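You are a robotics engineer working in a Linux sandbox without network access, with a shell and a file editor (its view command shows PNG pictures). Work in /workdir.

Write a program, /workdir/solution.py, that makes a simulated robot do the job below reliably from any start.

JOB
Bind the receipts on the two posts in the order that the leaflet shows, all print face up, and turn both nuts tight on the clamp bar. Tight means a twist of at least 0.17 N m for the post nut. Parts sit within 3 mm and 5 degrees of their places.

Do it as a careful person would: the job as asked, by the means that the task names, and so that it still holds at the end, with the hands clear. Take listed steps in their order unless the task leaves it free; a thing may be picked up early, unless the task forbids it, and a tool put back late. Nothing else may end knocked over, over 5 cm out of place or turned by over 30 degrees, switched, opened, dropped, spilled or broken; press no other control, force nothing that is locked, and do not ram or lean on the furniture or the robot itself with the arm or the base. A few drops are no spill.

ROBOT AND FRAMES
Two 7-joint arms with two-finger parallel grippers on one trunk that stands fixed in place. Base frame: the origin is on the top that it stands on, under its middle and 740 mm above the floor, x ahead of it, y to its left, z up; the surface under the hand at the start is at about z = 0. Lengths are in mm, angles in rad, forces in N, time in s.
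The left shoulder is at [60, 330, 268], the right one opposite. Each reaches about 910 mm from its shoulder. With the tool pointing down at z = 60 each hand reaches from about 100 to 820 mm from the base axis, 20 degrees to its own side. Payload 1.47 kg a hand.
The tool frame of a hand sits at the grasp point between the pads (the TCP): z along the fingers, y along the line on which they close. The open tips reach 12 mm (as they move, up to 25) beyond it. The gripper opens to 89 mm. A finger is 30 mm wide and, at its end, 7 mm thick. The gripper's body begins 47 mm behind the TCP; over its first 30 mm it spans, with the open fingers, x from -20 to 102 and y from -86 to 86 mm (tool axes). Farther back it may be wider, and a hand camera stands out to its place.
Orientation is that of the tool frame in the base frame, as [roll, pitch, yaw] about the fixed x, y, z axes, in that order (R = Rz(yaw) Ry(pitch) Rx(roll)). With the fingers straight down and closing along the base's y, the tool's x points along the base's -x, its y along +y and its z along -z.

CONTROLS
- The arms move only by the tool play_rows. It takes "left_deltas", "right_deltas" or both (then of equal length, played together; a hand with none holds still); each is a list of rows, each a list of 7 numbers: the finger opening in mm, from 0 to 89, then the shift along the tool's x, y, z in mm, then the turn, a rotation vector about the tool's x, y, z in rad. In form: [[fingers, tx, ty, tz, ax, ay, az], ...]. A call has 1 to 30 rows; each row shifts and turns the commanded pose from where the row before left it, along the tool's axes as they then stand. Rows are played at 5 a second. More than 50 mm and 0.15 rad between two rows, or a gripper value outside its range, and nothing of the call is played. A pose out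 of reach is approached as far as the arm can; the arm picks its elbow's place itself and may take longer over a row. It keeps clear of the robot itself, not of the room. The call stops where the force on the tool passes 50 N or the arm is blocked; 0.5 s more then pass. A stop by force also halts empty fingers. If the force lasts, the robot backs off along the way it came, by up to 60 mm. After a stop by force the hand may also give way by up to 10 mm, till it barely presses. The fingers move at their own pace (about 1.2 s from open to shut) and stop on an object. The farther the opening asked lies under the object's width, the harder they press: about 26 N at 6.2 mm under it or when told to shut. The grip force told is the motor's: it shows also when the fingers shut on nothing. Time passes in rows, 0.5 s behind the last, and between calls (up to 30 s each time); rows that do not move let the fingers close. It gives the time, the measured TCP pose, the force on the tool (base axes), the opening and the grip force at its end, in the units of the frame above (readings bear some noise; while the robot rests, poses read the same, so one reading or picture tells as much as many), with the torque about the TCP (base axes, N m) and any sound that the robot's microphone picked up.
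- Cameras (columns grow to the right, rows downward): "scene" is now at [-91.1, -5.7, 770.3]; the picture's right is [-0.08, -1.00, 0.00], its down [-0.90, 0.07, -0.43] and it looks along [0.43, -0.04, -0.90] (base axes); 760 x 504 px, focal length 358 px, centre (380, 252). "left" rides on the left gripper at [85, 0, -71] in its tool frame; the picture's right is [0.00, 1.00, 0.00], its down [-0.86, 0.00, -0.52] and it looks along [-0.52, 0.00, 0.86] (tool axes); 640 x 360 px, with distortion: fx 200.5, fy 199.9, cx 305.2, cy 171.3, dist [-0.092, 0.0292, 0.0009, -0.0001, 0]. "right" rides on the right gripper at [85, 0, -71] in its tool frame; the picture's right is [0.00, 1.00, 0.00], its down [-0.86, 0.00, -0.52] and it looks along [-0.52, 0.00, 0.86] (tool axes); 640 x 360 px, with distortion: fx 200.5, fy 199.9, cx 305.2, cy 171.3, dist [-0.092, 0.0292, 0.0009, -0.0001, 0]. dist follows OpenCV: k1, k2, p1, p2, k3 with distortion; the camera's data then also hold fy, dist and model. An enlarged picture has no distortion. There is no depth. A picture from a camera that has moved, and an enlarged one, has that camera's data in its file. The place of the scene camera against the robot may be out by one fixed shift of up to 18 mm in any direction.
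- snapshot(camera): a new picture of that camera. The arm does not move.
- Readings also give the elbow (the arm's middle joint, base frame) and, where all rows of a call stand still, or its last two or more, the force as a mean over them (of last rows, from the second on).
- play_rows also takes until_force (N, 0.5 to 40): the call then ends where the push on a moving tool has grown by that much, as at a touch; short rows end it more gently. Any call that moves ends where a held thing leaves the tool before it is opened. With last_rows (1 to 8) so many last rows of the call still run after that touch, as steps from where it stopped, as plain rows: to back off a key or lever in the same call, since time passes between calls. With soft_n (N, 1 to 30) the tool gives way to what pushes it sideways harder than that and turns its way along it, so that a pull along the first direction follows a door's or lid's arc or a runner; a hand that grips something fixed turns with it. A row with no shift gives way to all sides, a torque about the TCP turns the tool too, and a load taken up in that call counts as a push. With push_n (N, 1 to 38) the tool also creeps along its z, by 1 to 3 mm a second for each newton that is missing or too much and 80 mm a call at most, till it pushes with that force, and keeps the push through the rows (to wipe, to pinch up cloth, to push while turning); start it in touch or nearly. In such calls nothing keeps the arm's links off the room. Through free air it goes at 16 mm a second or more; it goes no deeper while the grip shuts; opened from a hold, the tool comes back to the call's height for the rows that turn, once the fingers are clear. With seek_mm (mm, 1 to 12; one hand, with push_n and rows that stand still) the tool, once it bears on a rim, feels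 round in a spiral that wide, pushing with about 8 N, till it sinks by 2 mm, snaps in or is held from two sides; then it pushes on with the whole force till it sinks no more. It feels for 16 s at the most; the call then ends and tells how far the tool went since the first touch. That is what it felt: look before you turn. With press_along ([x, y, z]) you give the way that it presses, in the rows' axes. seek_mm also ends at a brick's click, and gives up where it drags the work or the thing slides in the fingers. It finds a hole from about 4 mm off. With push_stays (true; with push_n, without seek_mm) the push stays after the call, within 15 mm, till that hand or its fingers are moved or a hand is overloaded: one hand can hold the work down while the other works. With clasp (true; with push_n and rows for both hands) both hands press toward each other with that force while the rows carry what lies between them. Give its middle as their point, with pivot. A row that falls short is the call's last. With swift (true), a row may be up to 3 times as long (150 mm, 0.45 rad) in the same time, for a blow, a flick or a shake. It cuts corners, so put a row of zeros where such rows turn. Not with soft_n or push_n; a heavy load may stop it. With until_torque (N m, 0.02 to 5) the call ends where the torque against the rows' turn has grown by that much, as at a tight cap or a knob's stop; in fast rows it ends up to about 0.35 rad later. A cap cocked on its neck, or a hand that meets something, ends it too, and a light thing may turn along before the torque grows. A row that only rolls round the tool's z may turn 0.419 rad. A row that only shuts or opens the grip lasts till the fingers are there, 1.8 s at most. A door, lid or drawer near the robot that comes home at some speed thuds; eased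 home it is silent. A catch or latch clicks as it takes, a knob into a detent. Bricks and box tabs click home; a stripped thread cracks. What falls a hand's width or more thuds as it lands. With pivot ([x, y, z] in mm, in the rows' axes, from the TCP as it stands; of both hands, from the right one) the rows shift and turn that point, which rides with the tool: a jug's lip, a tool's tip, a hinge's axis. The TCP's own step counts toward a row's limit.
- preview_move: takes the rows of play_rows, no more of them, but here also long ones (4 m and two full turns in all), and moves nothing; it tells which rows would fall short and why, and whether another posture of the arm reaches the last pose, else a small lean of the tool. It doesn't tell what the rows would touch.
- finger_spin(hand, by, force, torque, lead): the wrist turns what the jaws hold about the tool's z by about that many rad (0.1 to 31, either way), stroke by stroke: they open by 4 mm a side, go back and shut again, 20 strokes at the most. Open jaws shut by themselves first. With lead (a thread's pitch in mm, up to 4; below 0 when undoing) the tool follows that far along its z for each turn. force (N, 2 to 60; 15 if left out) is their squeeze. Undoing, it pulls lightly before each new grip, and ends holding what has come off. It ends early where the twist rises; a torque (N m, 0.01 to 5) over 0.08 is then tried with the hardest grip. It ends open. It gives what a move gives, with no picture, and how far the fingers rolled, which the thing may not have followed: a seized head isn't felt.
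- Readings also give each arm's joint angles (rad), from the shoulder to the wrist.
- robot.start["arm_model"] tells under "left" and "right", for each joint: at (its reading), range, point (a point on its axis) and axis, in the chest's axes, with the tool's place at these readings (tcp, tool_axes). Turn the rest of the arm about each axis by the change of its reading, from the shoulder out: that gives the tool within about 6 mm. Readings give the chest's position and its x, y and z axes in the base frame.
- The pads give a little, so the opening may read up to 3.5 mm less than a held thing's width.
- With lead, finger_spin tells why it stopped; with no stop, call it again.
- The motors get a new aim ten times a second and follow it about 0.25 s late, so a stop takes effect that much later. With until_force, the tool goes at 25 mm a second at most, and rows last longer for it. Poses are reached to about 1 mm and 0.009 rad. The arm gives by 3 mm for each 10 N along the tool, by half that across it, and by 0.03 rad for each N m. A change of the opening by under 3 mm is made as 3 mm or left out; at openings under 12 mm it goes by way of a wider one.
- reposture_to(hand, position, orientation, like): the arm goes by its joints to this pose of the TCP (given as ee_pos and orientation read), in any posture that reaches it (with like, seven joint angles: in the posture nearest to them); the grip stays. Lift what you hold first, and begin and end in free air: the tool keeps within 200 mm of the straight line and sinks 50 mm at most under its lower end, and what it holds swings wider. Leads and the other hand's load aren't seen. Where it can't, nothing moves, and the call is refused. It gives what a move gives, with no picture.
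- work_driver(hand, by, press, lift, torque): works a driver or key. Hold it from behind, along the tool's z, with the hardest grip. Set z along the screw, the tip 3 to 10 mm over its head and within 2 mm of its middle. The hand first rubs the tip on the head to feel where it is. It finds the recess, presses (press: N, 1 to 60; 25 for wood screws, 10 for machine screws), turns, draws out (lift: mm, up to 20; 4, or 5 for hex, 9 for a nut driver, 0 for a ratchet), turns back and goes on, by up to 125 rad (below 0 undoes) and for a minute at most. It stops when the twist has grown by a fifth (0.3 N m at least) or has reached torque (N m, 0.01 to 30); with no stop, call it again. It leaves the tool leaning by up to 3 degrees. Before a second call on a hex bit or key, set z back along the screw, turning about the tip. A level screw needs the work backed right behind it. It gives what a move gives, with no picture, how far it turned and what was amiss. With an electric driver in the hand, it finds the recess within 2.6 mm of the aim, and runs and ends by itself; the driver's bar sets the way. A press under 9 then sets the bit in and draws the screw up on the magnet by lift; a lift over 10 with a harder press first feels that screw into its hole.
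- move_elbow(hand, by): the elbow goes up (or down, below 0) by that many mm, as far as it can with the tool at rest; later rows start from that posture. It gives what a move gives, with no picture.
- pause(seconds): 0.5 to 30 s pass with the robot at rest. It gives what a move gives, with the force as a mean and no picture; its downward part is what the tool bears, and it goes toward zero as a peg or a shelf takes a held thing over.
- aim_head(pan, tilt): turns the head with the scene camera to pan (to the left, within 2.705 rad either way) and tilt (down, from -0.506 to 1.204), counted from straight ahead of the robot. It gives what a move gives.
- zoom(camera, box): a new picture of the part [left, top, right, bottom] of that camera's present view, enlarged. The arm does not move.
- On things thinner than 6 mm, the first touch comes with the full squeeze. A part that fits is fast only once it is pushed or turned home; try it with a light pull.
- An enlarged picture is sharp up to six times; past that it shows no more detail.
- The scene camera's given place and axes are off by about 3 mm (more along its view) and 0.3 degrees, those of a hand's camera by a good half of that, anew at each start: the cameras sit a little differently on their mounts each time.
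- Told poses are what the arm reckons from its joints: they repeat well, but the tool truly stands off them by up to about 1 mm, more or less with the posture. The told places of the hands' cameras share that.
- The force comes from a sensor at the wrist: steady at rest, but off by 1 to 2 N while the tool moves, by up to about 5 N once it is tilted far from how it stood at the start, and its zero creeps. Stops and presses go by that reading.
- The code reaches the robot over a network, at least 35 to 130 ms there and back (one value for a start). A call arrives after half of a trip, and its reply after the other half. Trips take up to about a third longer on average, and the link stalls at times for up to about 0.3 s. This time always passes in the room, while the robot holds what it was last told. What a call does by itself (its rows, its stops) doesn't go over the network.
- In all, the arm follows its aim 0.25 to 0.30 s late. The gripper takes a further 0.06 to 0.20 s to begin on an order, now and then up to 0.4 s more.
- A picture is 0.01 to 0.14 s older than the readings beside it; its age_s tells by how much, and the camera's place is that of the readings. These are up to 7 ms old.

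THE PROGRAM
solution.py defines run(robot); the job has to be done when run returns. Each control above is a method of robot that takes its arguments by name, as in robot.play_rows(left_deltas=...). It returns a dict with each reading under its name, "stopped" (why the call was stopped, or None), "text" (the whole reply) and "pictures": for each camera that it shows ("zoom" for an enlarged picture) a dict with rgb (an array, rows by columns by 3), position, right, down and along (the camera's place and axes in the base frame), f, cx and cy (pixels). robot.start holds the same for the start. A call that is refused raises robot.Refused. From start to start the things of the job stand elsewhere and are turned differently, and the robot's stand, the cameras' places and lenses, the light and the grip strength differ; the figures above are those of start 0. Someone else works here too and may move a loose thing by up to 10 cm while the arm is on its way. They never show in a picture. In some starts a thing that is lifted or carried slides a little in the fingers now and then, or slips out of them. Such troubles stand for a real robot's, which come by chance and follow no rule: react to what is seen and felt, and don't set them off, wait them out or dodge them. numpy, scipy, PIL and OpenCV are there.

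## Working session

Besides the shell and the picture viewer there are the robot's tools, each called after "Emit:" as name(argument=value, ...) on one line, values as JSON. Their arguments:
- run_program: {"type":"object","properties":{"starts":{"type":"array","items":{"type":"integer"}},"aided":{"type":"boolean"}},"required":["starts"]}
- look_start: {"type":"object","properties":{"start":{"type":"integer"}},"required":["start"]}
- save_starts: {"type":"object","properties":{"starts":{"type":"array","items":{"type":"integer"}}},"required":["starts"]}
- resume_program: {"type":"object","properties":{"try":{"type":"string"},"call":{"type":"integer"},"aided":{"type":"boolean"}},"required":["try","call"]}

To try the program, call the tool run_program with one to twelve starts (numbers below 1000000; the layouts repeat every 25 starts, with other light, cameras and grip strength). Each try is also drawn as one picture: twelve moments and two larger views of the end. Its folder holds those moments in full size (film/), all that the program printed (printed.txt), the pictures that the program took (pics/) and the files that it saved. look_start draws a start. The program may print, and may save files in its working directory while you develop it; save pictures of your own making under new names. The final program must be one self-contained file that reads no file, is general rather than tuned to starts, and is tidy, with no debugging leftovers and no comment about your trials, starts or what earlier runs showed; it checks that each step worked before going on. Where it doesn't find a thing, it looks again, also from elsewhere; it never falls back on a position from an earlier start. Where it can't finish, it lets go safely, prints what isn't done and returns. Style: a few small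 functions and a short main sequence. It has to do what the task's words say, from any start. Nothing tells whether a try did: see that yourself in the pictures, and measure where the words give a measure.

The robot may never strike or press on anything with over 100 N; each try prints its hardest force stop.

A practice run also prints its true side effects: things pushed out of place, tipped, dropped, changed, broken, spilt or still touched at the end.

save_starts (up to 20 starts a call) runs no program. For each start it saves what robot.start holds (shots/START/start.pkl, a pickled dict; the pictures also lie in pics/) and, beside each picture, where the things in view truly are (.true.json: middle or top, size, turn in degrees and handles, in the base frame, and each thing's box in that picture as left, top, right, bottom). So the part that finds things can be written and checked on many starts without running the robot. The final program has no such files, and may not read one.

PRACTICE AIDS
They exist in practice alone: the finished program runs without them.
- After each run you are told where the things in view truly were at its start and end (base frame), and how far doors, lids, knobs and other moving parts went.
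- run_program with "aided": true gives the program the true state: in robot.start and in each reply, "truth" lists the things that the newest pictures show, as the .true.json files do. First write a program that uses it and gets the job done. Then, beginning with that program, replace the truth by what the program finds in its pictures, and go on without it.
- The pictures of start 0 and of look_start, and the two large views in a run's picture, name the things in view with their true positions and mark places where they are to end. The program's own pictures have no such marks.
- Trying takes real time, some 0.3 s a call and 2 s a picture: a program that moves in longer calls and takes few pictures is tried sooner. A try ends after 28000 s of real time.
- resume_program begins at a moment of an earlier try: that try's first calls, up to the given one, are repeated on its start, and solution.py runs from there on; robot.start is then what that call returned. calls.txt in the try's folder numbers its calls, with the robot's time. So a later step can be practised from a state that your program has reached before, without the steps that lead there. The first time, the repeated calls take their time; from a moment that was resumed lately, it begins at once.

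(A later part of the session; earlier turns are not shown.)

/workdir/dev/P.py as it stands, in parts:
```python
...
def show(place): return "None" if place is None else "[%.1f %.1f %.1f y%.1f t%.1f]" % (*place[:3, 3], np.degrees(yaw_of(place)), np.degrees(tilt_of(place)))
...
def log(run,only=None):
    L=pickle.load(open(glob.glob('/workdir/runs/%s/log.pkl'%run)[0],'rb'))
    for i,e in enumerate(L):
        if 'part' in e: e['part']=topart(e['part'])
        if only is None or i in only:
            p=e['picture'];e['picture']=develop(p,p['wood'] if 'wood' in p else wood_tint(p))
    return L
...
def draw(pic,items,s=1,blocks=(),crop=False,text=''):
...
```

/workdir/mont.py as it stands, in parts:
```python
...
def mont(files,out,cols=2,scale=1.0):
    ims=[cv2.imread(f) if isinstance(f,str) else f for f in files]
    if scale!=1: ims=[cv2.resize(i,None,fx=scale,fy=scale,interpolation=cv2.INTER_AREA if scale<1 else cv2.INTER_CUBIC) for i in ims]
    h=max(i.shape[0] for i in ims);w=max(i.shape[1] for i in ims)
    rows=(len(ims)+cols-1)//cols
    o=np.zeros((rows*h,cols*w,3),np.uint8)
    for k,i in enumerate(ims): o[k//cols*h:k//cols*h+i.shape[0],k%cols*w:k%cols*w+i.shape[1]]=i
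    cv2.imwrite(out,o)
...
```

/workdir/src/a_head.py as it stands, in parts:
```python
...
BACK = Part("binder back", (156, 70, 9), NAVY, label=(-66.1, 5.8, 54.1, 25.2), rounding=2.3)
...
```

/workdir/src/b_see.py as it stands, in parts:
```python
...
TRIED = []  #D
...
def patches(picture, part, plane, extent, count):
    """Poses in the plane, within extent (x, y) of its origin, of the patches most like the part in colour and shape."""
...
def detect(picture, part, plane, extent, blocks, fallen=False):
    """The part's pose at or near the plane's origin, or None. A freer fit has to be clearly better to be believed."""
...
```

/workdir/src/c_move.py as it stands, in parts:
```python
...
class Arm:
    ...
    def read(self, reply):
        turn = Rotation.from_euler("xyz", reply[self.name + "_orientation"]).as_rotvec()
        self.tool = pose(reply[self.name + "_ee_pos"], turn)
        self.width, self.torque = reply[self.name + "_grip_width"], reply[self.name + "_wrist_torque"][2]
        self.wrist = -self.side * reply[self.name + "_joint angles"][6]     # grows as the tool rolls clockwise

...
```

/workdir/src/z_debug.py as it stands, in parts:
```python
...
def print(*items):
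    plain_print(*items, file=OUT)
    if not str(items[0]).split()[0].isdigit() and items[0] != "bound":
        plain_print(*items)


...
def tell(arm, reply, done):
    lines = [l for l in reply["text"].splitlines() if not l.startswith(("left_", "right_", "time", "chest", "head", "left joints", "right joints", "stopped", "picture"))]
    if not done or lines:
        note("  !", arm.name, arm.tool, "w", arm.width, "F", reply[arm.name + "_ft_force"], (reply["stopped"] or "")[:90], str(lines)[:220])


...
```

```bash
cd /workdir; sed -n 295,365p src/d_job.py; ls dev; cat dev/s.py dev/v.py dev/x0.py dev/drop.py dev/ed.py dev/P.py
```

```text
def make_room(job):
    """Moves the empty binder to where both hands get at it."""
    if min(np.linalg.norm(job.binder[:2, 3] - arm.base) for arm in job.arms) < ELBOW_ROOM:
        job.binder = set_aside(job, BACK)


def reachable(arm, paths):
    paths = [path for path in paths if arm.reaches(path)]
    if not paths:
        raise Setback("the %s hand cannot get there with what it holds" % arm.name)
    return paths


def recover(job):
    """Puts back what is held and clears the hands away."""
    if job.held and job.held[0].holds(job.held[1]):
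        arm, _, tool = job.held
        arm.lift()
        arm.move(*arm.route(arm.aim, hover(tool)))
        put_down(job, tool)
    job.held = None
    for arm in job.arms:
        if not arm.parked:
            arm.grip(arm.width + 10)
            arm.park()


# ---------------------------------------------------------------- binding

def viewpoint(tool, side):
    """From where the hand sees the binder beside what it holds."""
    ahead = level(*tool[:2, 3], TRAVEL, yaw_of(tool))
    return ahead @ level(-30, 105 * side, 0) @ inv(ahead) @ at_height(tool, TRAVEL)


def ways_to(job, part, seat):
    """Gives, for a hand and a hold, the paths from a viewpoint to the seat."""
    def paths(arm, hold):
        goals = [job.binder @ same @ hold for same in symmetric(part, seat)]
        goals = [goal for goal in goals if abs(arm.twist(goal)) < 2.95 and (part != NUT or tilt_of(goal) < 0.2)
                 and wrist_reach(arm, goal) > 200 and not bumps(job, part, goal)]
        goals = sorted(goals, key=lambda goal: abs(arm.twist(goal)))[:3]
        return [[view, at_height(goal, TRAVEL), goal] for goal in goals
                for view in sorted((viewpoint(goal, 1), viewpoint(goal, -1)), key=lambda view: abs(view[0, 3] - 300))
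                if view[0, 3] < 480]
    return paths


def in_hand(arm, part, hold):
    """The tool's pose in the frame of the held part, as the camera sees it."""
    guess = arm.tool @ inv(hold)
    picture = arm.look(space_round(part, guess, 12))
    place, shares = fit(picture, part, guess, (3, 0.03) if part == NUT else (6, 0.15), arm.blocks())
    note("in hand", np.array(shares), inv(guess) @ place, keep("held", picture, part=part, place=place, guess=guess, blocks=arm.blocks(), tool=arm.tool))  #D
    if shares[0] < GOOD or not arm.holds(part):
        raise Setback("the %s is not in the hand as it should be" % part.name)
    return inv(place) @ arm.tool


def spot_binder(job, arm, stack, blocks=(), extent=35):
    """Brings the binder's pose up to date by the uppermost sheet of this stack. Tells whether that was seen."""
    top, seat = top_sheet(stack)
    place = examine(arm, top, job.binder @ seat, blocks, extent)
    if place is not None:
        place_binder(job, top, seat, place)
    return place is not None


def measure_posts(job, arm, blocks):
P.py
base.py
bench.py
bundle.py
col.py
drop.py
e1.py
e2.py
e3.py
ed.py
kin.py
lay.py
layouts.json
re_ex.py
s.py
show.py
spots.py
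t1.py
t2.py
t3.py
t4.py
tools.py
v.py
x0.py
x1.py
x10.py
x2.py
x3.py
x4.py
x5.py
x6.py
x7.py
x8.py
x9.py
x_collect.py
"""s.py RUNGLOB : compact summary of runs"""
import sys,re,glob
for d in sorted(glob.glob('/workdir/runs/'+sys.argv[1]),key=lambda s:(s.split('/')[-1][:3],int(s.split('start')[-1]))):
    out=[];cur=''
    for l in open(d+'/notes.txt'):
        l=l.rstrip();m=re.match(r' *(\d+) #(\d+) (.*)',l);t,c,b=(m[1],m[2],m[3].strip()) if m else ('','',l)
        if b.startswith('take '):
            n=b[5:].split(' [')[0];w=float(b.split()[-1]);s=float(b.split('short ')[1].split()[0])
            W={'nut':25,'cover':57,'clamp bar':18}.get(n,55)
            out.append('|%s'%n.split()[0][:3]+('' if abs(w-W)<2.5 else '(MISS#%s s%.1f w%.0f)'%(c,s,w)))
        elif b.startswith('choose '):
            v=[float(x) for x in re.findall(r'-?[\d.]+',b)]
            if v[2]: out.append('<lean%.2f%s>'%(v[2],b[7]))
        elif re.match('(lower|pushed|sought): left',b):
            v=float(b.split()[-1])
            if v>1.9 or b[0]!='l': out.append('%s%.0f'%(b[0].upper(),v))
        elif b.startswith('turn '): cur=(float(b.split('turned ')[1].split()[0]),float(b.split('twist ')[1].split()[0]))
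        elif b.startswith('!') and ('reach' in b or 'blocked' in b or '50 N' in b): out.append('[!#%s %s]'%(c,'reach' if 'reach' in b else 'STOP'))
        elif not m and not b.startswith('bound'): out.append('\n   '+b[:150]+('  (after #%s)'%last if b.startswith('Setback') else '')+'\n  ')
        if cur and not b.startswith(('turn','!')): out.append('T%.1f/%.2f'%cur);cur=''
        if m: last=c
    print(d.split('/')[-1],' '.join(out).replace('\n   \n','\n').replace('\n   \n','\n').rstrip())
"""v.py cols scale RUN idx... [RUN idx...]: redo and draw logged fits"""
from P import *
def redo(e):
    part=e['part'];pic=e['picture'];B=e.get('blocks',());del TRIED[:]
    if e['tag']=='examine':
        detect(pic,part,e['place'],(e['extent'],)*2,B);S=sorted(TRIED,key=lambda t:-t[0])[:1]
    elif e['tag']=='survey': S=[(1,p) for p in patches(pic,part,e['place'],e['extent'],4)]
    elif e['tag']=='spots': S=[(1,p) for p in e['spots']]
    else: S=[(1,e['place'])]
    return part,S
if __name__=='__main__':
    ims=[];s=float(sys.argv[2]);jobs=[]
    for a in sys.argv[3:]:
        if '_' in a: jobs.append((a,[]))
        else: jobs[-1][1].append(int(a))
    for r,I in jobs:
        L=log(r,I)
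        for i in I:
            e=L[i];part,S=redo(e);print(r,i,e['tag'],part.name,['%.2f %s'%(q,show(T)) for q,T in S],'f %.0f'%e['picture']['f'])
            ims.append(draw(e['picture'],[(part,T,q) for q,T in S],s,e.get('blocks',()),text='%s %d %s'%(r[-5:],i,e['tag'])))
    mont(ims,'view/a.png',int(sys.argv[1]))
def restore(robot, binder, count, eyes, parked):
    job = Job.__new__(Job)
    robot.start = dict(robot.start, pictures={n: robot.snapshot(camera=n)["pictures"][n] for n in ("left", "right")})
    job.robot = robot
    job.arms = [Arm(robot, "right"), Arm(robot, "left")]
    job.head, job.stack, job.binder = Head(robot), [], binder
    job.held, job.failed, job.begun = None, [], []
    for arm, eye, p in zip(job.arms, eyes, parked):
        arm.eye, arm.parked, arm.wood = np.array(eye), p, np.array([0.18, -0.31, 4.45]) if p else arm.wood
        arm.opening = 89 if arm.width > 85 else arm.width - 7
    for part in LEAFLET_ORDER[:count]:
        job.stack.append((part, job.seat(part)))
    for post in range(count - 10):
        job.stack.append((NUT, job.seat(NUT, post)))
    return job


def say(arm, reply):
    arm.read(reply)
    note(arm.tool, "w", arm.width, "G", reply[arm.name + "_grasp_force"], "F", reply[arm.name + "_ft_force"], "T", reply[arm.name + "_wrist_torque"], "wr", arm.wrist, "|", (reply["stopped"] or "")[:60], "|",
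         [l[:70] for l in reply["text"].splitlines() if not l.startswith(("left_", "right_", "time", "chest", "head", "left joints", "right joints", "stopped"))])
    return reply


def rollx(arm, by, pace=0.4, still=2, **limits):
    count = int(abs(by) / pace) + 1
    rows = [[arm.opening, 0, 0, 0, 0, 0, by / count]] * count + arm.rest(still)
    arm.aim = arm.aim @ pose(turn=(0, 0, by))
    reply = say(arm, arm.robot.play_rows(**{arm.name + "_deltas": rows}, **limits))
    if reply["stopped"] or "push_n" in limits:
        arm.aim = arm.tool
    return reply
DROPS = dict(on=False, armed=None, count={}, rng=None, chance=0.5, parts=None)
DROP_BINDERS = [(351, -122), (307, -63), (304, -145), (290, -52), (323, -72), (295, 33)]
plain_play, plain_line_up, plain_measure, plain_sink, plain_room, plain_recover, plain_bind = Arm.play, line_up, measure_posts, Arm.sink, make_room, recover, bind


def make_room(job):
    DROPS["on"] = DROPS.get("all") or any(np.hypot(*(job.binder[:2, 3] - b)) < 24 for b in DROP_BINDERS) and abs(abs(yaw_of(job.binder)) - 1.57) < 0.25 and yaw_of(job.binder) < 0 or np.hypot(*(job.binder[:2, 3] - (295, 33))) < 22
    DROPS["rng"] = np.random.default_rng(int(job.head.lens["rgb"].sum()) % 100000)
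    note("drops", DROPS["on"])
    plain_room(job)


def line_up(job, arm, part, seat, hold, attempt):
    rng = DROPS["rng"]
    DROPS["mode"] = None
    if DROPS["on"] and DROPS["count"].get(part.name, 0) < 2 and rng.random() < DROPS["chance"]:
        DROPS["mode"] = rng.choice(["transit", "over", "over", "tips"])
        DROPS["count"][part.name] = DROPS["count"].get(part.name, 0) + 1
        if DROPS["mode"] == "transit":
            DROPS["armed"] = rng.random()
    return plain_line_up(job, arm, part, seat, hold, attempt)


def measure_posts(job, arm, blocks):
    seen = plain_measure(job, arm, blocks)
    if seen and DROPS.get("mode") == "over" and job.held:
        DROPS["armed"] = DROPS["rng"].uniform(0.3, 1)
    return seen


def sink(self, goal):
    if DROPS.get("mode") == "tips":
        self.move(raised(at_height(goal, self.aim[2, 3]), -DROPS["rng"].uniform(0, 10)))
        DROPS["armed"] = 0.5
    return plain_sink(self, goal)


def play(self, rows, **limits):
    if DROPS["armed"] is None:
        return plain_play(self, rows, **limits)
    at = int(DROPS["armed"] * len(rows))
    mode, DROPS["armed"], DROPS["mode"] = DROPS["mode"], None, None
    wide = self.width + 8
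    rows = [list(r) for r in rows[:at + 3]] + self.rest(3)
    for r in rows[at:]:
        r[0] = wide
    plain_play(self, rows[:30])
    plain_play(self, self.rest())
    self.aim = self.tool
    print("DROP", mode, show(self.tool), "#%d" % CALLS[0])
    return False


def recover(job):
    plain_recover(job)
    if DROPS["on"] and job.binder is not None:
        keep("state", job.head.look(space_round(BACK, raised(job.binder, 30), 110)), binder=job.binder, count=len(job.stack))


def bind(job, part, seat):
    if DROPS["on"] and part == NUT and DROPS["parts"] is None:
        raise Enough()
    plain_bind(job, part, seat)
    print("bound", part.name)


Arm.play, Arm.sink = play, sink


class Enough(Exception):
    pass


whole_run = run


def run(robot):
    try:
        whole_run(robot)
    except Enough:
        pass
def sub(f,a,b,n=1):
    f='/workdir/src/'+{'a':'a_head.py','b':'b_see.py','c':'c_move.py','d':'d_job.py','z':'z_debug.py'}[f]
    s=open(f).read(); assert s.count(a)>=1,(f,a); assert n==0 or s.count(a)==n,(f,a,s.count(a)); open(f,'w').write(s.replace(a,b))
def func(f,name,new):
    """replaces a top-level function (or, with leading spaces in name, a method)"""
    import re
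    p='/workdir/src/'+{'a':'a_head.py','b':'b_see.py','c':'c_move.py','d':'d_job.py','z':'z_debug.py'}[f]
    s=open(p).read();ind=name[:len(name)-len(name.lstrip())];name=name.strip()
    m=re.search(r'^%sdef %s\(.*\n(?:(?:%s[ ]+.*)?\n)*'%(ind,name,ind),s,re.M);assert m,name
    old=m.group(0);tail=old[len(old.rstrip('\n')):]
    open(p,'w').write(s[:m.start()]+(new.strip('\n')+tail if new else '')+s[m.end():])
import sys,pickle,json,time,glob,re
sys.path.insert(0,'/workdir');sys.path.insert(0,'/workdir/dev')
exec(''.join(open('/workdir/src/'+f).read() for f in('a_head.py','b_see.py','c_move.py','d_job.py')))
from mont import mont
np.set_printoptions(precision=2,suppress=True,linewidth=170)
ALL={p.name.split()[0]:p for p in LEAFLET_ORDER};ALL.update(back=BACK,bar=BAR,nut=NUT)
BY={p.name:p for p in(*LEAFLET_ORDER,BACK,NUT,FINGERS)}
def note(*a): pass
def keep(*a,**k): pass
def show(place): return "None" if place is None else "[%.1f %.1f %.1f y%.1f t%.1f]" % (*place[:3, 3], np.degrees(yaw_of(place)), np.degrees(tilt_of(place)))
def tried():
    best = sorted(TRIED, key=lambda t: -t[0])[:3]; del TRIED[:]
    return ["%.2f %s" % (q, show(p)) for q, p in best]
def topart(d):
    if isinstance(d,str): return BY[d]
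    p=BAR_ON_EDGE if d['size']==(120,9,18) else BY[d['name']]
    return replace(p,load=d.get('load',()))
def log(run,only=None):
    L=pickle.load(open(glob.glob('/workdir/runs/%s/log.pkl'%run)[0],'rb'))
    for i,e in enumerate(L):
        if 'part' in e: e['part']=topart(e['part'])
        if only is None or i in only:
            p=e['picture'];e['picture']=develop(p,p['wood'] if 'wood' in p else wood_tint(p))
    return L
def bgr(pic,s=1,gain=1.3): return cv2.convertScaleAbs(cv2.resize(np.ascontiguousarray(pic['rgb'][:,:,::-1]),None,fx=s,fy=s,interpolation=cv2.INTER_CUBIC),alpha=gain)
def dots(im,px,col,s=1):
    for u in (px+.5)*s-.5:
        if np.all(np.abs(u)<5000): cv2.circle(im,tuple(int(v*16) for v in u),12,col,-1,cv2.LINE_AA,4)
def draw(pic,items,s=1,blocks=(),crop=False,text=''):
    im=bgr(pic,s);Q=[]
    for part,T,q in items:
        e=visible_edges(part,apply(inv(T),pic['position']));X=apply(T,e[:,:3]);X=X[~hidden(X,pic['position'],[*blocks,*moved(T,part.load)])]
        px=project(pic,X);Q.append(px*s);dots(im,px,(0,255,0) if q>.5 else (0,0,255),s)
    if crop and Q and len(np.vstack(Q)):
        Q=np.vstack(Q);a=np.maximum(Q.min(0)-15,0).astype(int);b=(Q.max(0)+15).astype(int);im=np.ascontiguousarray(im[a[1]:b[1],a[0]:b[0]])
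    if text: cv2.putText(im,text,(4,16),0,.55,(0,255,255),2)
    return im
```

```bash
cd /workdir; ls runs; ls runs/037_start100; nproc; free -g; df -h . | tail -1
```

```text
003_start0
004_start0
005_start0
006_start0
007_start0
008_start0
009_start0
010_start0
011_start1
011_start12
011_start3
011_start5
012_start0
013_start0
014_start0
015_start0
016_start0
017_start0
018_start0
019_start0
020_start0
021_start0
022_start0
023_start0
024_start0
024_start1
024_start2
024_start4
025_start0
026_start0
026_start1
026_start2
026_start21
026_start24
026_start3
026_start4
027_start24
028_start24
029_start24
030_start24
031_start24
032_start0
033_start24
034_start12
035_start9
036_start0
036_start12
036_start21
036_start3
036_start7
037_start100
037_start101
037_start103
037_start104
037_start105
037_start109
037_start112
037_start114
037_start115
037_start118
037_start121
037_start122
calls.txt
film
film.png
log.pkl
notes.txt
pics
printed.txt
solution.py
2
               total        used        free      shared  buff/cache   available
Mem:               3           0           3           0           0           3
Swap:              0           0           0
/dev/vda        252G  7.7G   74G  10% /
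```

```bash
cd /workdir; cat > /tmp/fix.py <<'E'
import re
s=open('/workdir/dev/s.py').read()
s=s.replace("('reach' in b or 'blocked' in b or '50 N' in b)","('out of reach' in b or 'blocked' in b or 'passed 50' in b.split(\"['\")[0] or 'limit' in b.split(\"['\")[0])")
open('/workdir/dev/s.py','w').write(s)
E
python /tmp/fix.py; grep -n "#499\|#500 " runs/037_start118/notes.txt | cut -c1-420; python dev/s.py '037_start1[01][028]' | cut -c1-900; python dev/s.py '037_start121' | cut -c1-900
```

```text
227: 669 #499   ! right [195.1 -112.2 25.0 y-179.7 t1.4] w 50.30 F [0.2, 0.3, -0.1] stopped in row 1 (right hand): the force on the tool passed its limit at 50 N (the reading ['stops so far: 1, the hardest at 50 N']
228: 669 #499 take cover [193.7 -115.3 20.9 y-179.5 t0.7] short 0.85 [-1.49  3.06 -4.1 ] width 50.30
229: 670 #500   ! right [194.5 -112.4 25.1 y-179.7 t1.4] w 66.30 F [0.1, 0.1, 0.1]  ['stops so far: 1, the hardest at 50 N']
037_start100 |cov 
   Setback: the right hand was stopped on its way  (after #30)
   |cov(MISS#46 s-0.2 w49) <lean0.25r> |cov |whi L61 P61 S-0 |red <lean0.25l> |yel 
   Setback: the yellow wad does not lie in its seat  (after #194)
   |gre 
   Setback: the right hand was stopped on its way  (after #220)
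   |gre(MISS#240 s5.1 w48) <lean0.25r> |gre(MISS#250 s4.3 w48) |gre(MISS#260 s4.6 w48) |gre(MISS#272 s4.4 w48) <lean0.25r> |gre |pin L34 P33 S-0 |ora L15 P13 S-2 |blu(MISS#400 s9.4 w65) |blu 
   Setback: the right hand was stopped on its way  (after #415)
   |blu |pur L19 P19 S-2 |cov L4 P4 S-2 |cla <lean0.50r> [!#668 reach] |nut(MISS#668 s10.1 w35) <lean0.50r> |nut |nut 
   Setback: the nut does not lie in its seat  (after #823)
   |nut |nut 
   Setback: the nut does not lie in its seat  (after #930)
   |nut |nut T5.5/0.28 |nut T4.7/0.24 |nut 
   Done: the receipts are bound and both nuts are tight.
   T1.6/0.34 
   end: robot time 1454, calls 1117, cpu 80
037_start112 |bin(MISS#21 s-1.2 w70) <lean0.25r> |cov |whi 
   Setback: the white wad slipped out  (after #84)
   |whi |red L54 
   Setback: the red divider does not lie in its seat  (after #171)
   <lean0.25l> <lean0.25l> |red(MISS#196 s-0.6 w48) <lean0.25r> |red |yel(MISS#233 s10.3 w65) <lean0.25r> |yel L45 P45 S-2 |gre |pin |ora |blu 
   Setback: the right hand was stopped on its way  (after #437)
   |blu L20 P1 |pur L2 P2 S-3 |cov 
   Setback: the cover is not in the hand as it should be  (after #546)
   |cla L3 P3 S-1 |nut <lean0.85r> [!#856 reach] |nut(MISS#856 s14.9 w35) <lean0.85l> [!#990 reach] |nut(MISS#990 s14.2 w35) 
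   Setback: no hand reaches the nut  (after #990)
   <lean0.85r> [!#1363 reach] |nut(MISS#1363 s15.2 w35) <lean0.85l> [!#1503 reach] |nut(MISS#1503 s14.1 w35) 
   Setback: no hand reaches the nut  (after #1503)
   <lean0.85r> [!#1879 reach] |nut(MISS#1879 s14.8 w35) <lean0.85l> [!#2025 reach] |nut(MISS#2025 s13.1 w35) 
   Setback: no hand reaches the nut  (after #2025)
   <lean0.85r> [!#2387 reach] |nut(MISS#2387 s12.8 w35) <lean0.85l> [!#2537 reach] |nut(MISS#2537 s13.9 w35) 
   Setback: no hand reaches the nut  (after #2537)
   <lean0.85r> [!#2921 reach] |nut(MISS#2921 s14.6 w35) <lean0.85l> [!#3075 reach] |nut(MISS#3075 s14.7 w35) 
   Setback: no hand reaches the nut  (after #3075)
   <lean0.85r> [!#3462 reach] |nut(MISS#3462 s15.5 w35) <lean0.85l> [!#3618 reach] |nut(MISS#3618 s14.6 w34) 
   Setback: no hand reaches the nut  (after #3618)
   Not done: no hand reaches the nut. Still to do: nut, the last tightening.
   end: robot time 1850, calls 3768, cpu 333
037_start118 |cov(MISS#25 s1.1 w50) |cov 
   Setback: the right hand was stopped on its way  (after #48)
   |cov(MISS#66 s15.0 w67) <lean0.25l> |cov(MISS#74 s12.8 w67) |cov(MISS#82 s11.4 w67) <lean0.25l> 
   Setback: the cover could not be gripped  (after #88)
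   <lean0.25l> |cov |whi |red |yel 
   Setback: the yellow wad slipped out  (after #218)
   <lean0.25l> |yel L47 P1 |gre L29 P29 S-2 |pin <lean0.25l> |ora |blu |pur L3 P-0 |cov(MISS#489 s0.4 w50) [!#499 STOP] |cov(MISS#499 s0.8 w50) |cov(MISS#511 s-0.1 w50) <lean0.25r> |cov L4 P3 S-1 
   Setback: the cover does not lie in its seat  (after #549)
   |cla L3 P3 S0 |nut 
   Setback: the nut does not lie in its seat  (after #698)
   |nut 
   Setback: the nut is not in the hand as it should be  (after #731)
   |nut L11 P11 S11 P11 S10 L11 P11 S10 P11 S10 L12 P12 S11 P11 S11 L12 P12 S11 P11 S11 L11 P11 S11 P11 S11 L12 P12 S12 P11 S11 
   Setback: the nut does not go onto the posts  (after #881)
   |nut L12 P11 S11 P11 S11 L11 P11 S11 P11 S10 L11 P11 S11 P10 S8 
   Setback: the nut is not in the hand as it should be  (after #990)
   |nut L12 P12 S12 P11 S11 L10 P10 S10 P9 S8 L11 P11 S11 P11 S11 
   Setback: the nut is not in the hand as it should be  (after #1110)
   |nut 
   Setback: the right hand was stopped on its way  (after #1148)
   Not done: the right hand was stopped on its way. Still to do: nut, nut, the last tightening.
   end: robot time 1808, calls 1151, cpu 96
037_start121 <lean0.25r> |bin(MISS#25 s-1.1 w70) |cov(MISS#47 s-1.1 w50) |cov 
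   Setback: the right hand was stopped on its way  (after #61)
   |cov |whi |red L43 P43 S-4 <lean0.45r> |yel |gre L28 P28 S-3 |pin L32 P31 S-2 |ora 
   Setback: the right hand was stopped on its way  (after #336)
   |ora(MISS#357 s-0.8 w48) <lean0.25r> |ora 
   Setback: the right hand was stopped on its way  (after #372)
   |ora(MISS#399 s73.8 w65) <lean0.25l> |ora(MISS#407 s72.1 w65) <lean0.25l> |ora(MISS#416 s76.7 w65) <lean0.45l> |ora(MISS#425 s80.7 w65) 
   Setback: the orange divider could not be gripped  (after #425)
   |ora(MISS#453 s79.4 w65) |ora(MISS#461 s73.3 w65) <lean0.45r> |ora(MISS#472 s79.8 w65) <lean0.25l> |ora(MISS#483 s54.6 w65) 
   Setback: the orange divider could not be gripped  (after #483)
   |ora(MISS#509 s73.9 w65) <lean0.65l> |ora(MISS#519 s74.3 w66) |ora(MISS#528 s74.5 w65) <lean0.25l> |ora(MISS#537 s73.8 w65) 
   Setback: the orange divider could not be gripped  (after #537)
   <lean0.45l> <lean0.65l> |ora(MISS#567 s57.8 w65) <lean0.45l> |ora(MISS#578 s81.3 w65) <lean0.25l> |ora(MISS#588 s77.7 w65) <lean0.45l> |ora(MISS#598 s81.7 w65) 
   Setback: the orange divider could not be gripped  (after #598)
   Not done: the orange divider could not be gripped. Still to do: orange divider, blue wad, purple divider, cover, clamp bar, nut, nut, the last tighten
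   end: robot time 825, calls 603, cpu 151
```

View /workdir/runs/037_start121/film.png

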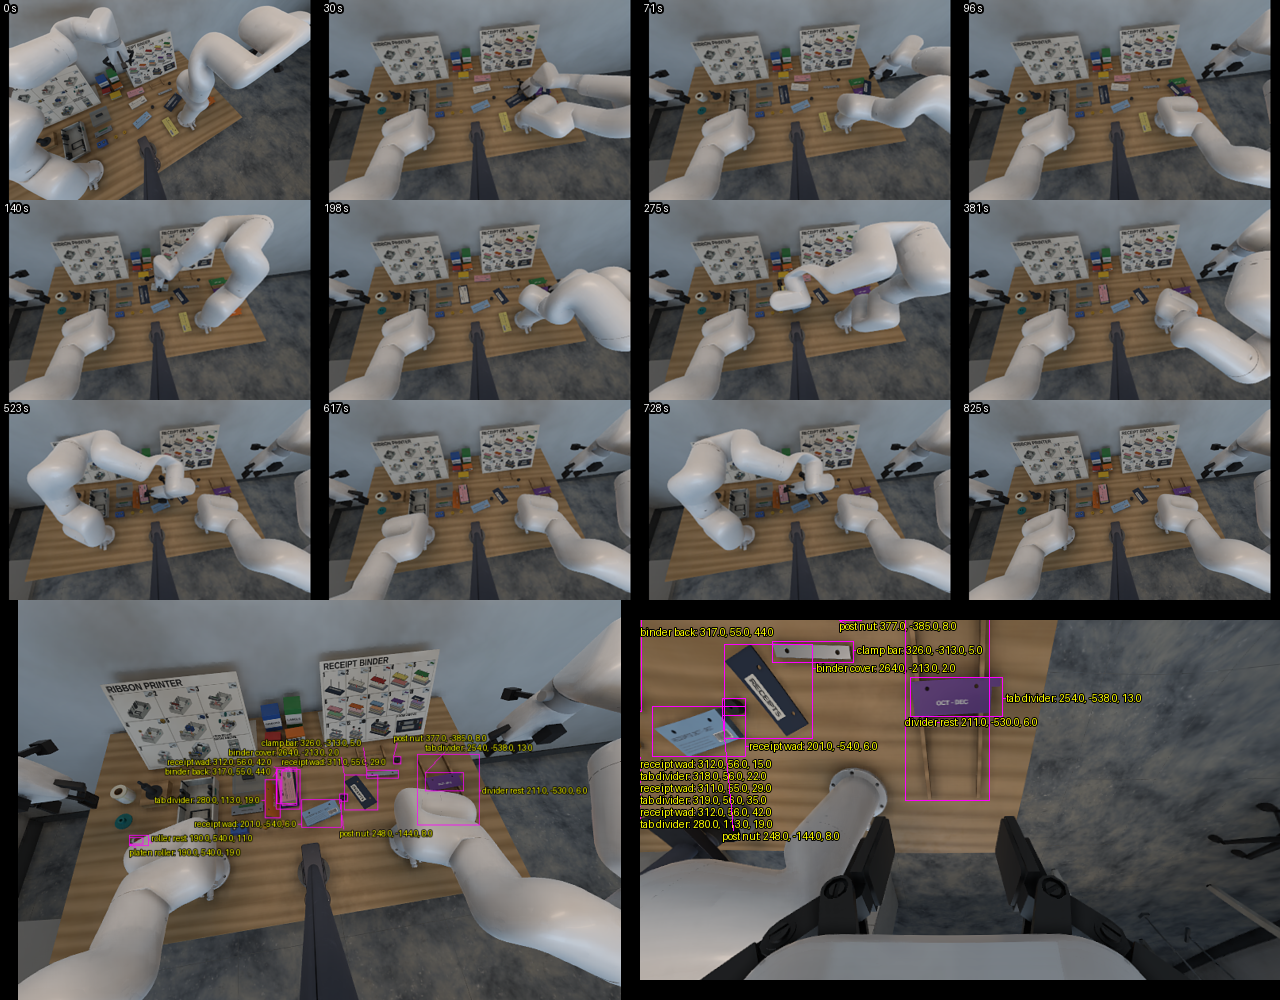

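```bash
cd /workdir; for s in 100 112 118 121; do echo == $s; grep -n -B3 "^Setback: the right hand was stopped\|slipped out\|cover is not in the hand" runs/037_start$s/notes.txt | grep -v "stops so far: 1, the hardest at 50 N'\]$" | cut -c1-260 | head -24; done
```

```text
== 100
14-  22 #17 examine cover ['0.72 [448.5 -14.4 11.2 y-106.6 t7.2]', '0.72 [448.5 -14.4 11.2 y-106.6 t7.2]'] print 0.203 7
15-  31 #21 take cover [448.5 -16.7 29.7 y73.4 t7.2] short -1.14 [0.01 0.01 0.23] width 57.20
16-  38 #30   ! right [338.8 14.4 149.9 y139.8 t4.0] w 46.40 F [0.0, 0.4, 0.1] stopped in row 9 (right hand): the held thing left the tool; the commanded pose is now the ['heard: thud']
17:Setback: the right hand was stopped on its way
--
99- 282 #211 examine green divider ['1.00 [479.2 -246.8 13.7 y-88.4 t0.1]', '1.00 [479.1 -246.9 14.1 y-88.3 t0.7]'] print 0.092 51
100- 292 #215 take green divider [479.2 -246.8 29.7 y91.6 t0.1] short -1.23 [-0.65 -0.09 -0.12] width 54.70
101- 296 #220   ! right [420.3 -205.1 150.0 y53.7 t0.2] w 48.10 F [0.0, -0.6, 0.0] stopped in row 6 (right hand): the held thing left the tool; the commanded pose is now the []
102:Setback: the right hand was stopped on its way
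--
193- 575 #406 examine blue wad ['1.00 [78.0 -123.2 12.3 y-159.2 t0.1]', '1.00 [78.1 -123.1 12.4 y-159.2 t0.1]'] print 0.258 92
194- 584 #410 take blue wad [78.0 -123.2 24.3 y-159.2 t0.1] short -1.38 [-0.3   0.05  0.53] width 54.70
195- 590 #415   ! right [180.1 -102.4 150.3 y109.2 t0.2] w 48.10 F [0.4, -0.5, 0.1] stopped in row 14 (right hand): the held thing left the tool; the commanded pose is now th ['heard: thud']
196:Setback: the right hand was stopped on its way
== 112
39- 102 #79 examine white wad ['1.00 [389.5 -122.2 12.0 y-91.9 t0.1]', '1.00 [389.5 -122.3 12.0 y-91.9 t0.1]'] print 0.240 24
40- 111 #83 take white wad [389.5 -122.3 24.0 y88.1 t0.1] short -1.55 [ 0.15 -0.26  0.3 ] width 54.80
41- 112 #84   ! right [389.5 -122.5 49.1 y88.3 t0.2] w 44.40 F [0.1, 0.0, -0.1] stopped in row 4 (right hand): the held thing left the tool; the commanded pose is now the []
42:Setback: the white wad slipped out
--
192- 533 #428 examine blue wad ['1.00 [231.0 -105.1 11.9 y-60.8 t0.1]', '0.57 [231.9 -106.6 11.2 y-60.7 t1.6]'] print 0.226 115
193- 542 #432 take blue wad [231.0 -105.1 23.9 y119.2 t0.1] short -1.42 [ 0.13 -0.46  0.57] width 54.80
194- 547 #437   ! right [359.1 -87.8 149.7 y175.3 t0.3] w 47.60 F [1.0, 0.6, 0.0] stopped in row 8 (right hand): the held thing left the tool; the commanded pose is now the ['heard: thud']
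195:Setback: the right hand was stopped on its way
--
246- 691 #544 posts [1.   0.75] [347.9 18.4 10.0 y-2.0 t0.0] 144
247- 694 #545   ! right [342.5 19.3 123.6 y178.1 t0.3] w 47.20 F [1.0, 0.6, -0.3] stopped in row 5 (right hand): the held thing left the tool; the commanded pose is now the []
248- 694 #546 in hand [0.34 0.09 0.69] [-6.4 0.3 2.0 y1.0 t6.9] 145
249:Setback: the cover is not in the hand as it should be
== 118
22-  46 #35 examine cover ['0.68 [476.7 -326.8 12.4 y95.3 t8.7]', '0.68 [476.7 -326.8 12.4 y95.3 t8.7]'] print 0.200 10
23-  55 #39 take cover [476.7 -329.5 30.7 y95.3 t8.3] short -1.35 [0.03 0.02 0.23] width 57.10
24-  62 #48   ! right [429.1 126.7 150.4 y91.3 t1.7] w 50.30 F [0.0, 0.4, 0.7] stopped in row 13 (right hand): the held thing left the tool; the commanded pose is now th ['heard: thud']
25:Setback: the right hand was stopped on its way
--
101- 278 #212 examine yellow wad ['1.00 [177.4 201.8 11.6 y51.8 t0.0]', '1.00 [177.4 201.8 11.6 y51.8 t0.3]'] print 0.167 49
102- 287 #216 take yellow wad [205.2 237.2 23.6 y-128.2 t0.0] short -1.27 [-0.1   0.07  0.52] width 55.10
103- 290 #218   ! right [205.0 237.0 148.5 y-128.4 t0.2] w 47.60 F [-0.2, -0.2, -0.6] stopped in row 5 (right hand): the held thing left the tool; the commanded pose is now the []
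104:Setback: the yellow wad slipped out
--
845:Setback: the right hand was stopped on its way
== 121
25-  83 #55   ! right [270.1 -577.1 33.3 y154.3 t0.3] w 66.90 F [-0.3, 0.0, 1.2] stopped in row 3 (right hand): the force on the tool changed by as much as was asked; the  []
26-  85 #57 take cover [270.2 -577.3 35.0 y154.4 t0.1] short 0.48 [ 0.48  0.07 -0.5 ] width 56.80
27-  90 #61   ! right [280.5 -482.5 150.1 y-141.1 t0.1] w 49.60 F [-0.2, -0.2, 0.2] stopped in row 10 (right hand): the held thing left the tool; the commanded pose is now th ['heard: thud']
28:Setback: the right hand was stopped on its way
--
155- 396 #327 examine orange divider ['1.00 [82.6 -535.2 13.7 y-87.3 t0.1]', '1.00 [82.6 -535.2 13.8 y-87.3 t0.5]'] print 0.063 93
156- 405 #331 take orange divider [82.6 -535.1 29.7 y-87.3 t0.1] short -0.54 [ 0.56 -0.25 -0.41] width 54.70
157- 411 #336   ! right [251.7 -181.7 149.6 y-23.6 t0.2] w 48.10 F [-0.3, -0.6, 0.0] stopped in row 13 (right hand): the held thing left the tool; the commanded pose is now th []
158:Setback: the right hand was stopped on its way
--
170- 446 #363 examine orange divider ['0.99 [280.4 -223.8 7.6 y-30.2 t3.4]', '0.99 [280.4 -223.7 7.5 y-30.3 t3.7]'] print 0.070 100
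171- 455 #367 take orange divider [284.3 -225.3 31.3 y149.4 t11.4] short -1.50 [ 0.04 -0.42 -0.25] width 54.30
172- 462 #372   ! right [328.8 153.9 148.9 y-177.8 t14.3] w 47.10 F [0.1, 0.0, -0.2] stopped in row 13 (right hand): the held thing left the tool; the commanded pose is now th []
173:Setback: the right hand was stopped on its way
```

```bash
cd /workdir; head -30 runs/037_start100/calls.txt | cut -c1-200; cat runs/037_start100/printed.txt | cut -c1-400 | tail -30
```

```text
1 1.3 s aim_head
2 1.4 s snapshot
3 1.5 s zoom
4 1.7 s zoom
5 7.4 s play_rows
6 8.2 s reposture_to
7 13.9 s play_rows
8 14.9 s reposture_to
9 15.0 s zoom
10 15.7 s zoom
11 16.6 s zoom
12 16.7 s zoom
13 17.4 s zoom
14 18.2 s preview_move
15 18.3 s preview_move
16 22.3 s play_rows
17 22.4 s zoom
18 24.3 s play_rows
19 28.6 s play_rows
20 29.7 s play_rows
21 31.4 s play_rows
22 32.9 s play_rows
23 34.5 s play_rows
24 34.7 s preview_move
25 34.8 s preview_move
26 34.9 s preview_move
27 35.0 s preview_move
28 35.1 s preview_move
29 35.2 s preview_move
30 37.6 s play_rows
Setback: the right hand was stopped on its way
Setback: the yellow wad does not lie in its seat
Setback: the right hand was stopped on its way
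Setback: the right hand was stopped on its way
Setback: the nut does not lie in its seat
Setback: the nut does not lie in its seat
Done: the receipts are bound and both nuts are tight.
end: robot time 1454, calls 1117, cpu 80
```

```bash
cd /workdir; sed -i 's/"stopped", "picture"))\]/"stopped", "picture", "stops so far"))]/' src/z_debug.py; f(){ awk -v a=$2 -v b=$3 '{c=substr($2,2)+0; if(c>=a&&c<=b)print}' runs/037_start$1/notes.txt | grep -v "^ *[0-9]* #[0-9]*   ! .* \['stops so far[^']*'\]$" | cut -c1-${4:-200}; }; f 118 630 760 190; echo; f 100 770 860 170
```

```text
 864 #633 take nut [485.7 -136.0 30.2 y-149.5 t0.0] short -1.71 [0.09 0.29 0.11] width 23.10
 874 #643 in hand [0.74 1.  ] [-0.0 0.2 0.6 y-0.0 t0.2] 159
 874 #644 examine cover ['0.99 [330.2 -59.5 65.4 y137.5 t0.0]', '0.99 [330.2 -59.5 65.4 y137.5 t0.0]'] print 0.230 160
 874 #645 posts [1.   0.86] [326.5 -55.9 9.0 y137.7 t0.1] 161
 876 #647 in hand [0.73 1.  ] [-0.1 -0.0 0.1 y-0.0 t0.0] 162
 882 #652 sink [0.6  0.64 0.42 0.5  0.71]
 882 #652 lower: left -0.64
 885 #653   run [349.6 -99.4 109.2 y-126.2 t0.5] w 23.10 wrist 2.48
 898 #658   run [351.3 -97.7 104.7 y-120.3 t0.2] w 23.10 wrist 2.58
 911 #663   run [349.4 -100.1 103.7 y-119.9 t0.5] w 23.10 wrist 2.63
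 924 #668   run [349.0 -99.8 104.7 y-119.3 t0.1] w 23.10 wrist 2.64
 937 #673   run [349.7 -98.7 104.8 y-117.9 t0.1] w 23.10 wrist 2.63
 950 #678   run [349.3 -98.4 104.4 y-118.6 t0.1] w 23.10 wrist 2.65
 964 #683   run [350.2 -97.4 104.8 y-118.3 t0.1] w 23.10 wrist 2.66
 978 #688   run [349.9 -98.2 104.2 y-118.3 t0.3] w 23.10 wrist 2.65
 989 #693   run [349.9 -97.2 105.0 y102.1 t0.7] w 23.10 wrist -1.16
 994 #698 examine cover ['0.49 [331.7 -58.3 65.6 y-41.8 t0.6]', '0.49 [331.5 -58.5 65.9 y-41.8 t0.0]'] False 163
1001 #702 survey cover 164
1001 #703 examine cover ['1.00 [323.5 -61.1 53.3 y138.0 t0.1]', '0.98 [323.7 -61.1 52.9 y137.9 t0.4]'] print 0.306 165
1006 #706 examine cover ['0.36 [330.4 -59.2 66.9 y-42.0 t0.0]', '0.33 [332.3 -57.9 64.1 y-41.5 t3.8]'] False 166
1011 #709 survey nut 167
1011 #710 examine nut ['0.88 [182.7 48.1 16.0 y0.4 t0.0]', '0.88 [182.7 48.1 16.0 y0.4 t0.0]'] print 0.028 168
1011 #711 examine nut ['0.63 [339.6 -99.5 83.5 y-0.2 t0.0]', '0.63 [339.6 -99.5 83.5 y-0.2 t0.0]'] print 0.112 169
1011 #712 examine nut ['0.29 [56.7 -18.3 80.4 y-0.0 t0.0]', '0.26 [61.2 -19.1 59.8 y0.0 t0.0]'] False 170
1011 #713 examine nut ['0.34 [65.7 -19.8 40.5 y-0.0 t0.0]', '0.31 [56.5 -18.2 81.0 y-0.1 t0.0]'] False 171
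1011 #715 choose right [0.79 0.   0.  ] 1.62
1017 #717 examine nut ['0.77 [350.1 -97.5 91.1 y-0.3 t0.0]', '0.77 [350.1 -97.5 91.1 y-0.3 t0.0]'] print 0.085 172
1024 #721 take nut [350.1 -97.5 105.3 y44.7 t0.0] short -0.94 [-0.15 -0.05 -0.36] width 24.50
1031 #731 in hand [0.29 0.09] [4.4 6.6 0.2 y-0.0 t0.1] 173
1044 #740 survey cover 174
1044 #741 examine cover ['0.96 [343.6 -57.3 54.6 y112.4 t0.1]', '0.92 [343.7 -57.3 54.3 y112.3 t0.5]'] print 0.306 175
1049 #744 examine cover ['0.48 [348.5 -56.9 72.2 y-67.6 t3.6]', '0.47 [351.1 -55.7 68.4 y-67.4 t0.0]'] False 176
1054 #747 survey nut 177
1054 #748 examine nut ['0.92 [182.7 48.1 16.0 y0.5 t0.0]', '0.92 [182.7 48.1 16.0 y0.5 t0.0]'] print 0.028 178
1054 #749 examine nut ['0.55 [341.2 -100.4 84.3 y-0.2 t0.0]', '0.39 [354.1 -103.0 63.6 y-0.2 t0.0]'] False 179
1054 #750 examine nut ['0.24 [46.5 -4.7 18.9 y0.1 t0.0]', '0.23 [9.9 -39.3 40.9 y-0.0 t0.0]'] False 180
1054 #751 examine nut ['0.31 [56.7 -18.1 80.5 y-0.0 t0.0]', '0.30 [56.7 -18.1 80.5 y-0.0 t0.0]'] False 181
1054 #753 choose left [5.24 0.   0.  ] 2.18
1061 #754 resync [-0.8 2.3 -0.8 y0.2 t0.1]
1061 #755 examine nut ['0.79 [195.9 50.5 18.6 y0.4 t0.0]', '0.70 [195.5 51.6 16.0 y-0.1 t0.0]'] print 0.012 182
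1070 #759 take nut [195.9 50.5 32.8 y-59.6 t0.0] short -1.73 [ 0.02 -0.81  0.13] width 24.80

 898 #770 posts [0.84 0.67] [308.1 -65.7 9.0 y87.9 t0.0] 157
 900 #772 in hand [0.66 0.99] [-0.2 -0.0 -0.1 y0.0 t0.1] 158
 906 #777 sink [0.31 0.6  0.43 0.7  0.57]
 906 #777 lower: left 1.29
 908 #778   run [290.8 -110.6 110.7 y134.8 t0.2] w 24.80 wrist 2.50
 920 #783   run [290.8 -110.7 103.9 y139.2 t0.1] w 24.80 wrist 2.43
 933 #788   run [291.5 -111.8 103.6 y139.7 t0.4] w 24.80 wrist 2.42
 944 #793   run [293.0 -111.4 103.2 y139.4 t0.2] w 24.50 wrist 2.43
 956 #798   run [293.5 -112.1 105.7 y139.4 t0.3] w 24.50 wrist 2.44
 969 #803   run [293.0 -112.6 106.4 y139.7 t0.1] w 23.90 wrist 2.43
 981 #808   run [290.5 -111.8 103.9 y139.4 t0.2] w 23.20 wrist 2.44
 992 #813   run [288.8 -110.0 103.7 y139.4 t0.3] w 23.20 wrist 2.43
1001 #818   ! left [294.5 -112.1 104.4 y-0.4 t0.5] w 23.20 F [0.3, -0.7, -0.1] stopped in row 3 (left hand): the torque grew by the amount asked; the commanded pose is n 
1001 #818   run [294.5 -112.1 104.4 y-0.4 t0.5] w 23.20 wrist -1.18
1007 #823 examine cover ['0.38 [307.9 -73.1 66.8 y-91.6 t4.0]', '0.25 [307.9 -73.2 65.3 y88.0 t0.2]'] False 159
1013 #827 survey cover 160
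1013 #828 examine cover ['0.92 [308.1 -69.1 68.2 y87.7 t0.1]', '0.92 [307.8 -69.1 68.5 y87.6 t0.7]'] print 0.272 161
1018 #831 examine cover ['0.93 [307.7 -73.0 66.4 y88.1 t1.2]', '0.93 [307.7 -73.0 66.4 y88.1 t1.2]'] print 0.242 162
1018 #832 examine nut ['0.76 [290.0 -110.8 91.9 y88.1 t0.0]', '0.76 [290.0 -110.8 91.9 y88.1 t0.0]'] print 0.165 163
1018 #833 posts [0.85 0.27] [308.2 -65.3 9.0 y87.9 t0.0] 164
1018 #833 on posts nut [-0.8 0.4 -0.0 y-0.1 t0.0]
1018 #835 choose right [5.5 0.  0. ] 1.50
1022 #837 examine nut ['0.92 [291.8 -111.5 92.1 y87.8 t0.0]', '0.92 [291.7 -111.5 92.0 y87.8 t0.0]'] print 0.068 165
1030 #841 take nut [291.8 -111.5 106.3 y42.8 t0.0] short -0.85 [ 0.9  -0.02 -0.25] width 23.60
1031 #842   ! right [290.9 -112.4 106.5 y42.7 t0.2] w 23.20 F [-1.0, -4.6, 1.4] stopped in row 3 (right hand): the force on the tool changed by as much as was asked; the 
1031 #842 sink [0.98]
1031 #842 lower: left -4.75
1032 #843   ! right [291.2 -112.8 106.4 y28.1 t0.4] w 23.20 F [-0.4, 0.3, 0.4] stopped in row 3 (right hand): the torque grew by the amount asked; the commanded pose is  
1032 #843   run [291.2 -112.8 106.4 y28.1 t0.4] w 23.20 wrist 0.12
1037 #848 examine cover ['0.99 [306.5 -75.2 67.3 y87.5 t1.5]', '0.99 [306.5 -75.2 67.2 y87.5 t1.5]'] print 0.244 166
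1037 #849 examine nut ['0.66 [289.1 -113.3 92.1 y87.5 t0.0]', '0.66 [289.1 -113.3 92.2 y87.5 t0.0]'] print 0.180 167
1037 #850 posts [0.81 0.28] [307.7 -67.8 9.0 y87.2 t0.0] 168
1037 #850 on posts nut [-1.2 0.2 0.1 y-0.1 t0.0]
1043 #853 survey nut 169
1043 #854 examine nut ['0.96 [310.3 119.2 16.0 y-1.0 t0.0]', '0.96 [310.3 119.2 16.0 y-1.0 t0.0]'] print 0.023 170
1043 #855 examine nut ['0.31 [333.8 -119.3 16.0 y-0.1 t0.0]', '0.31 [333.4 -119.2 16.7 y-0.1 t0.0]'] False 171
1043 #856 examine nut ['0.25 [436.8 449.1 15.4 y-0.0 t0.0]', '0.22 [436.4 448.7 16.0 y-0.0 t0.0]'] False 172
1043 #857 examine nut ['0.00 [337.5 -682.1 16.0 y-0.0 t0.0]', '0.00 [337.7 -682.0 15.8 y0.0 t0.0]'] False 173
1043 #859 choose left [5.5 0.  0. ] 0.83
```

```bash
cd /workdir; cat > dev/v.py <<'E'
"""v.py cols scale RUN idx... [RUN idx...]: redo and draw logged fits"""
from P import *
def redo(e):
    part=e.get('part');pic=e['picture'];B=e.get('blocks',());del TRIED[:]
    if e['tag']=='examine':
        if e.get('found') is not None: return part,[(1,e['found'])]
        detect(pic,part,e['place'],(e['extent'],)*2,B,*([True] if e.get('fallen') else []));S=sorted(TRIED,key=lambda t:-t[0])[:1]
    elif e['tag']=='survey': S=[(1,p) for p in patches(pic,part,e['place'],e['extent'],4)]
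    elif e['tag']=='spots': S=[(1,p) for p in e['spots']]
    elif e['tag']=='state': return BACK,[]
    else: S=[(1,e['place'])]
    return part,S
if __name__=='__main__':
    ims=[];s=float(sys.argv[2]);jobs=[]
    for a in sys.argv[3:]:
        if '_' in a: jobs.append((a,[]))
        else: jobs[-1][1].append(int(a))
    for r,I in jobs:
        L=log(r,I)
        for i in I:
            e=L[i];part,S=redo(e);print(r,i,e['tag'],part.name,['%.2f %s'%(q,show(T)) for q,T in S],'f %.0f'%e['picture']['f'])
            ims.append(draw(e['picture'],[(part,T,q) for q,T in S],s,e.get('blocks',()),text='%s %d %s'%(r[-5:],i,e['tag'])))
    mont(ims,'view/a.png',int(sys.argv[1]))
E
PYTHONPATH=dev python dev/v.py 2 1 037_start118 163 166 037_start100 159 164
```

```text
Traceback (most recent call last):
  File "/workdir/dev/v.py", line 2, in <module>
    from P import *
  File "/workdir/dev/P.py", line 3, in <module>
    exec(''.join(open('/workdir/src/'+f).read() for f in('a_head.py','b_see.py','c_move.py','d_job.py')))
    ~~~~^^^^^^^^^^^^^^^^^^^^^^^^^^^^^^^^^^^^^^^^^^^^^^^^^^^^^^^^^^^^^^^^^^^^^^^^^^^^^^^^^^^^^^^^^^^^^^^^^
  File "<string>", line 10, in <module>
ModuleNotFoundError: No module named 'cv2'
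```

View /workdir/view/a.png

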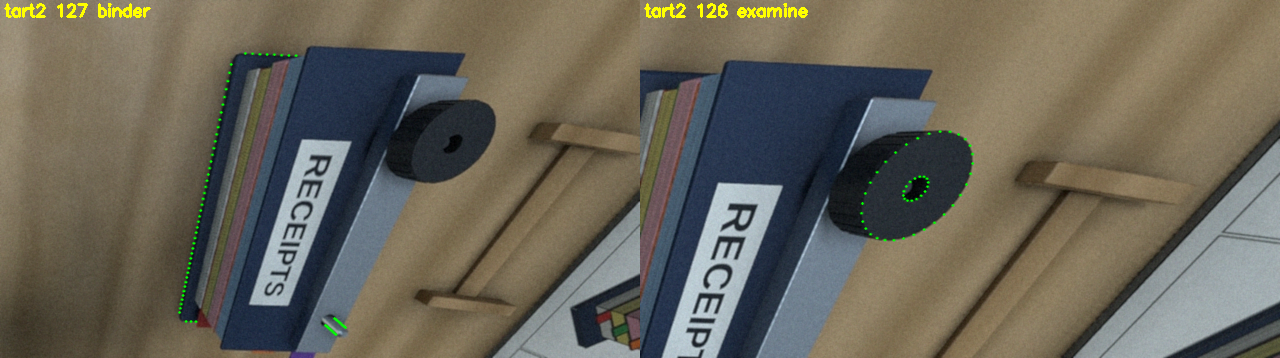

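```bash
cd /workdir; python dev/v.py 2 1 037_start118 163 166 037_start100 159 164
```

```text
037_start118 163 examine cover ['0.49 [331.7 -58.3 65.6 y-41.8 t0.6]'] f 291
037_start118 166 examine cover ['0.36 [330.4 -59.2 66.9 y-42.0 t0.0]'] f 301
037_start100 159 examine cover ['0.38 [307.9 -73.1 66.8 y-91.6 t4.0]'] f 301
037_start100 164 binder binder back ['1.00 [308.2 -65.3 9.0 y87.9 t0.0]'] f 323
```

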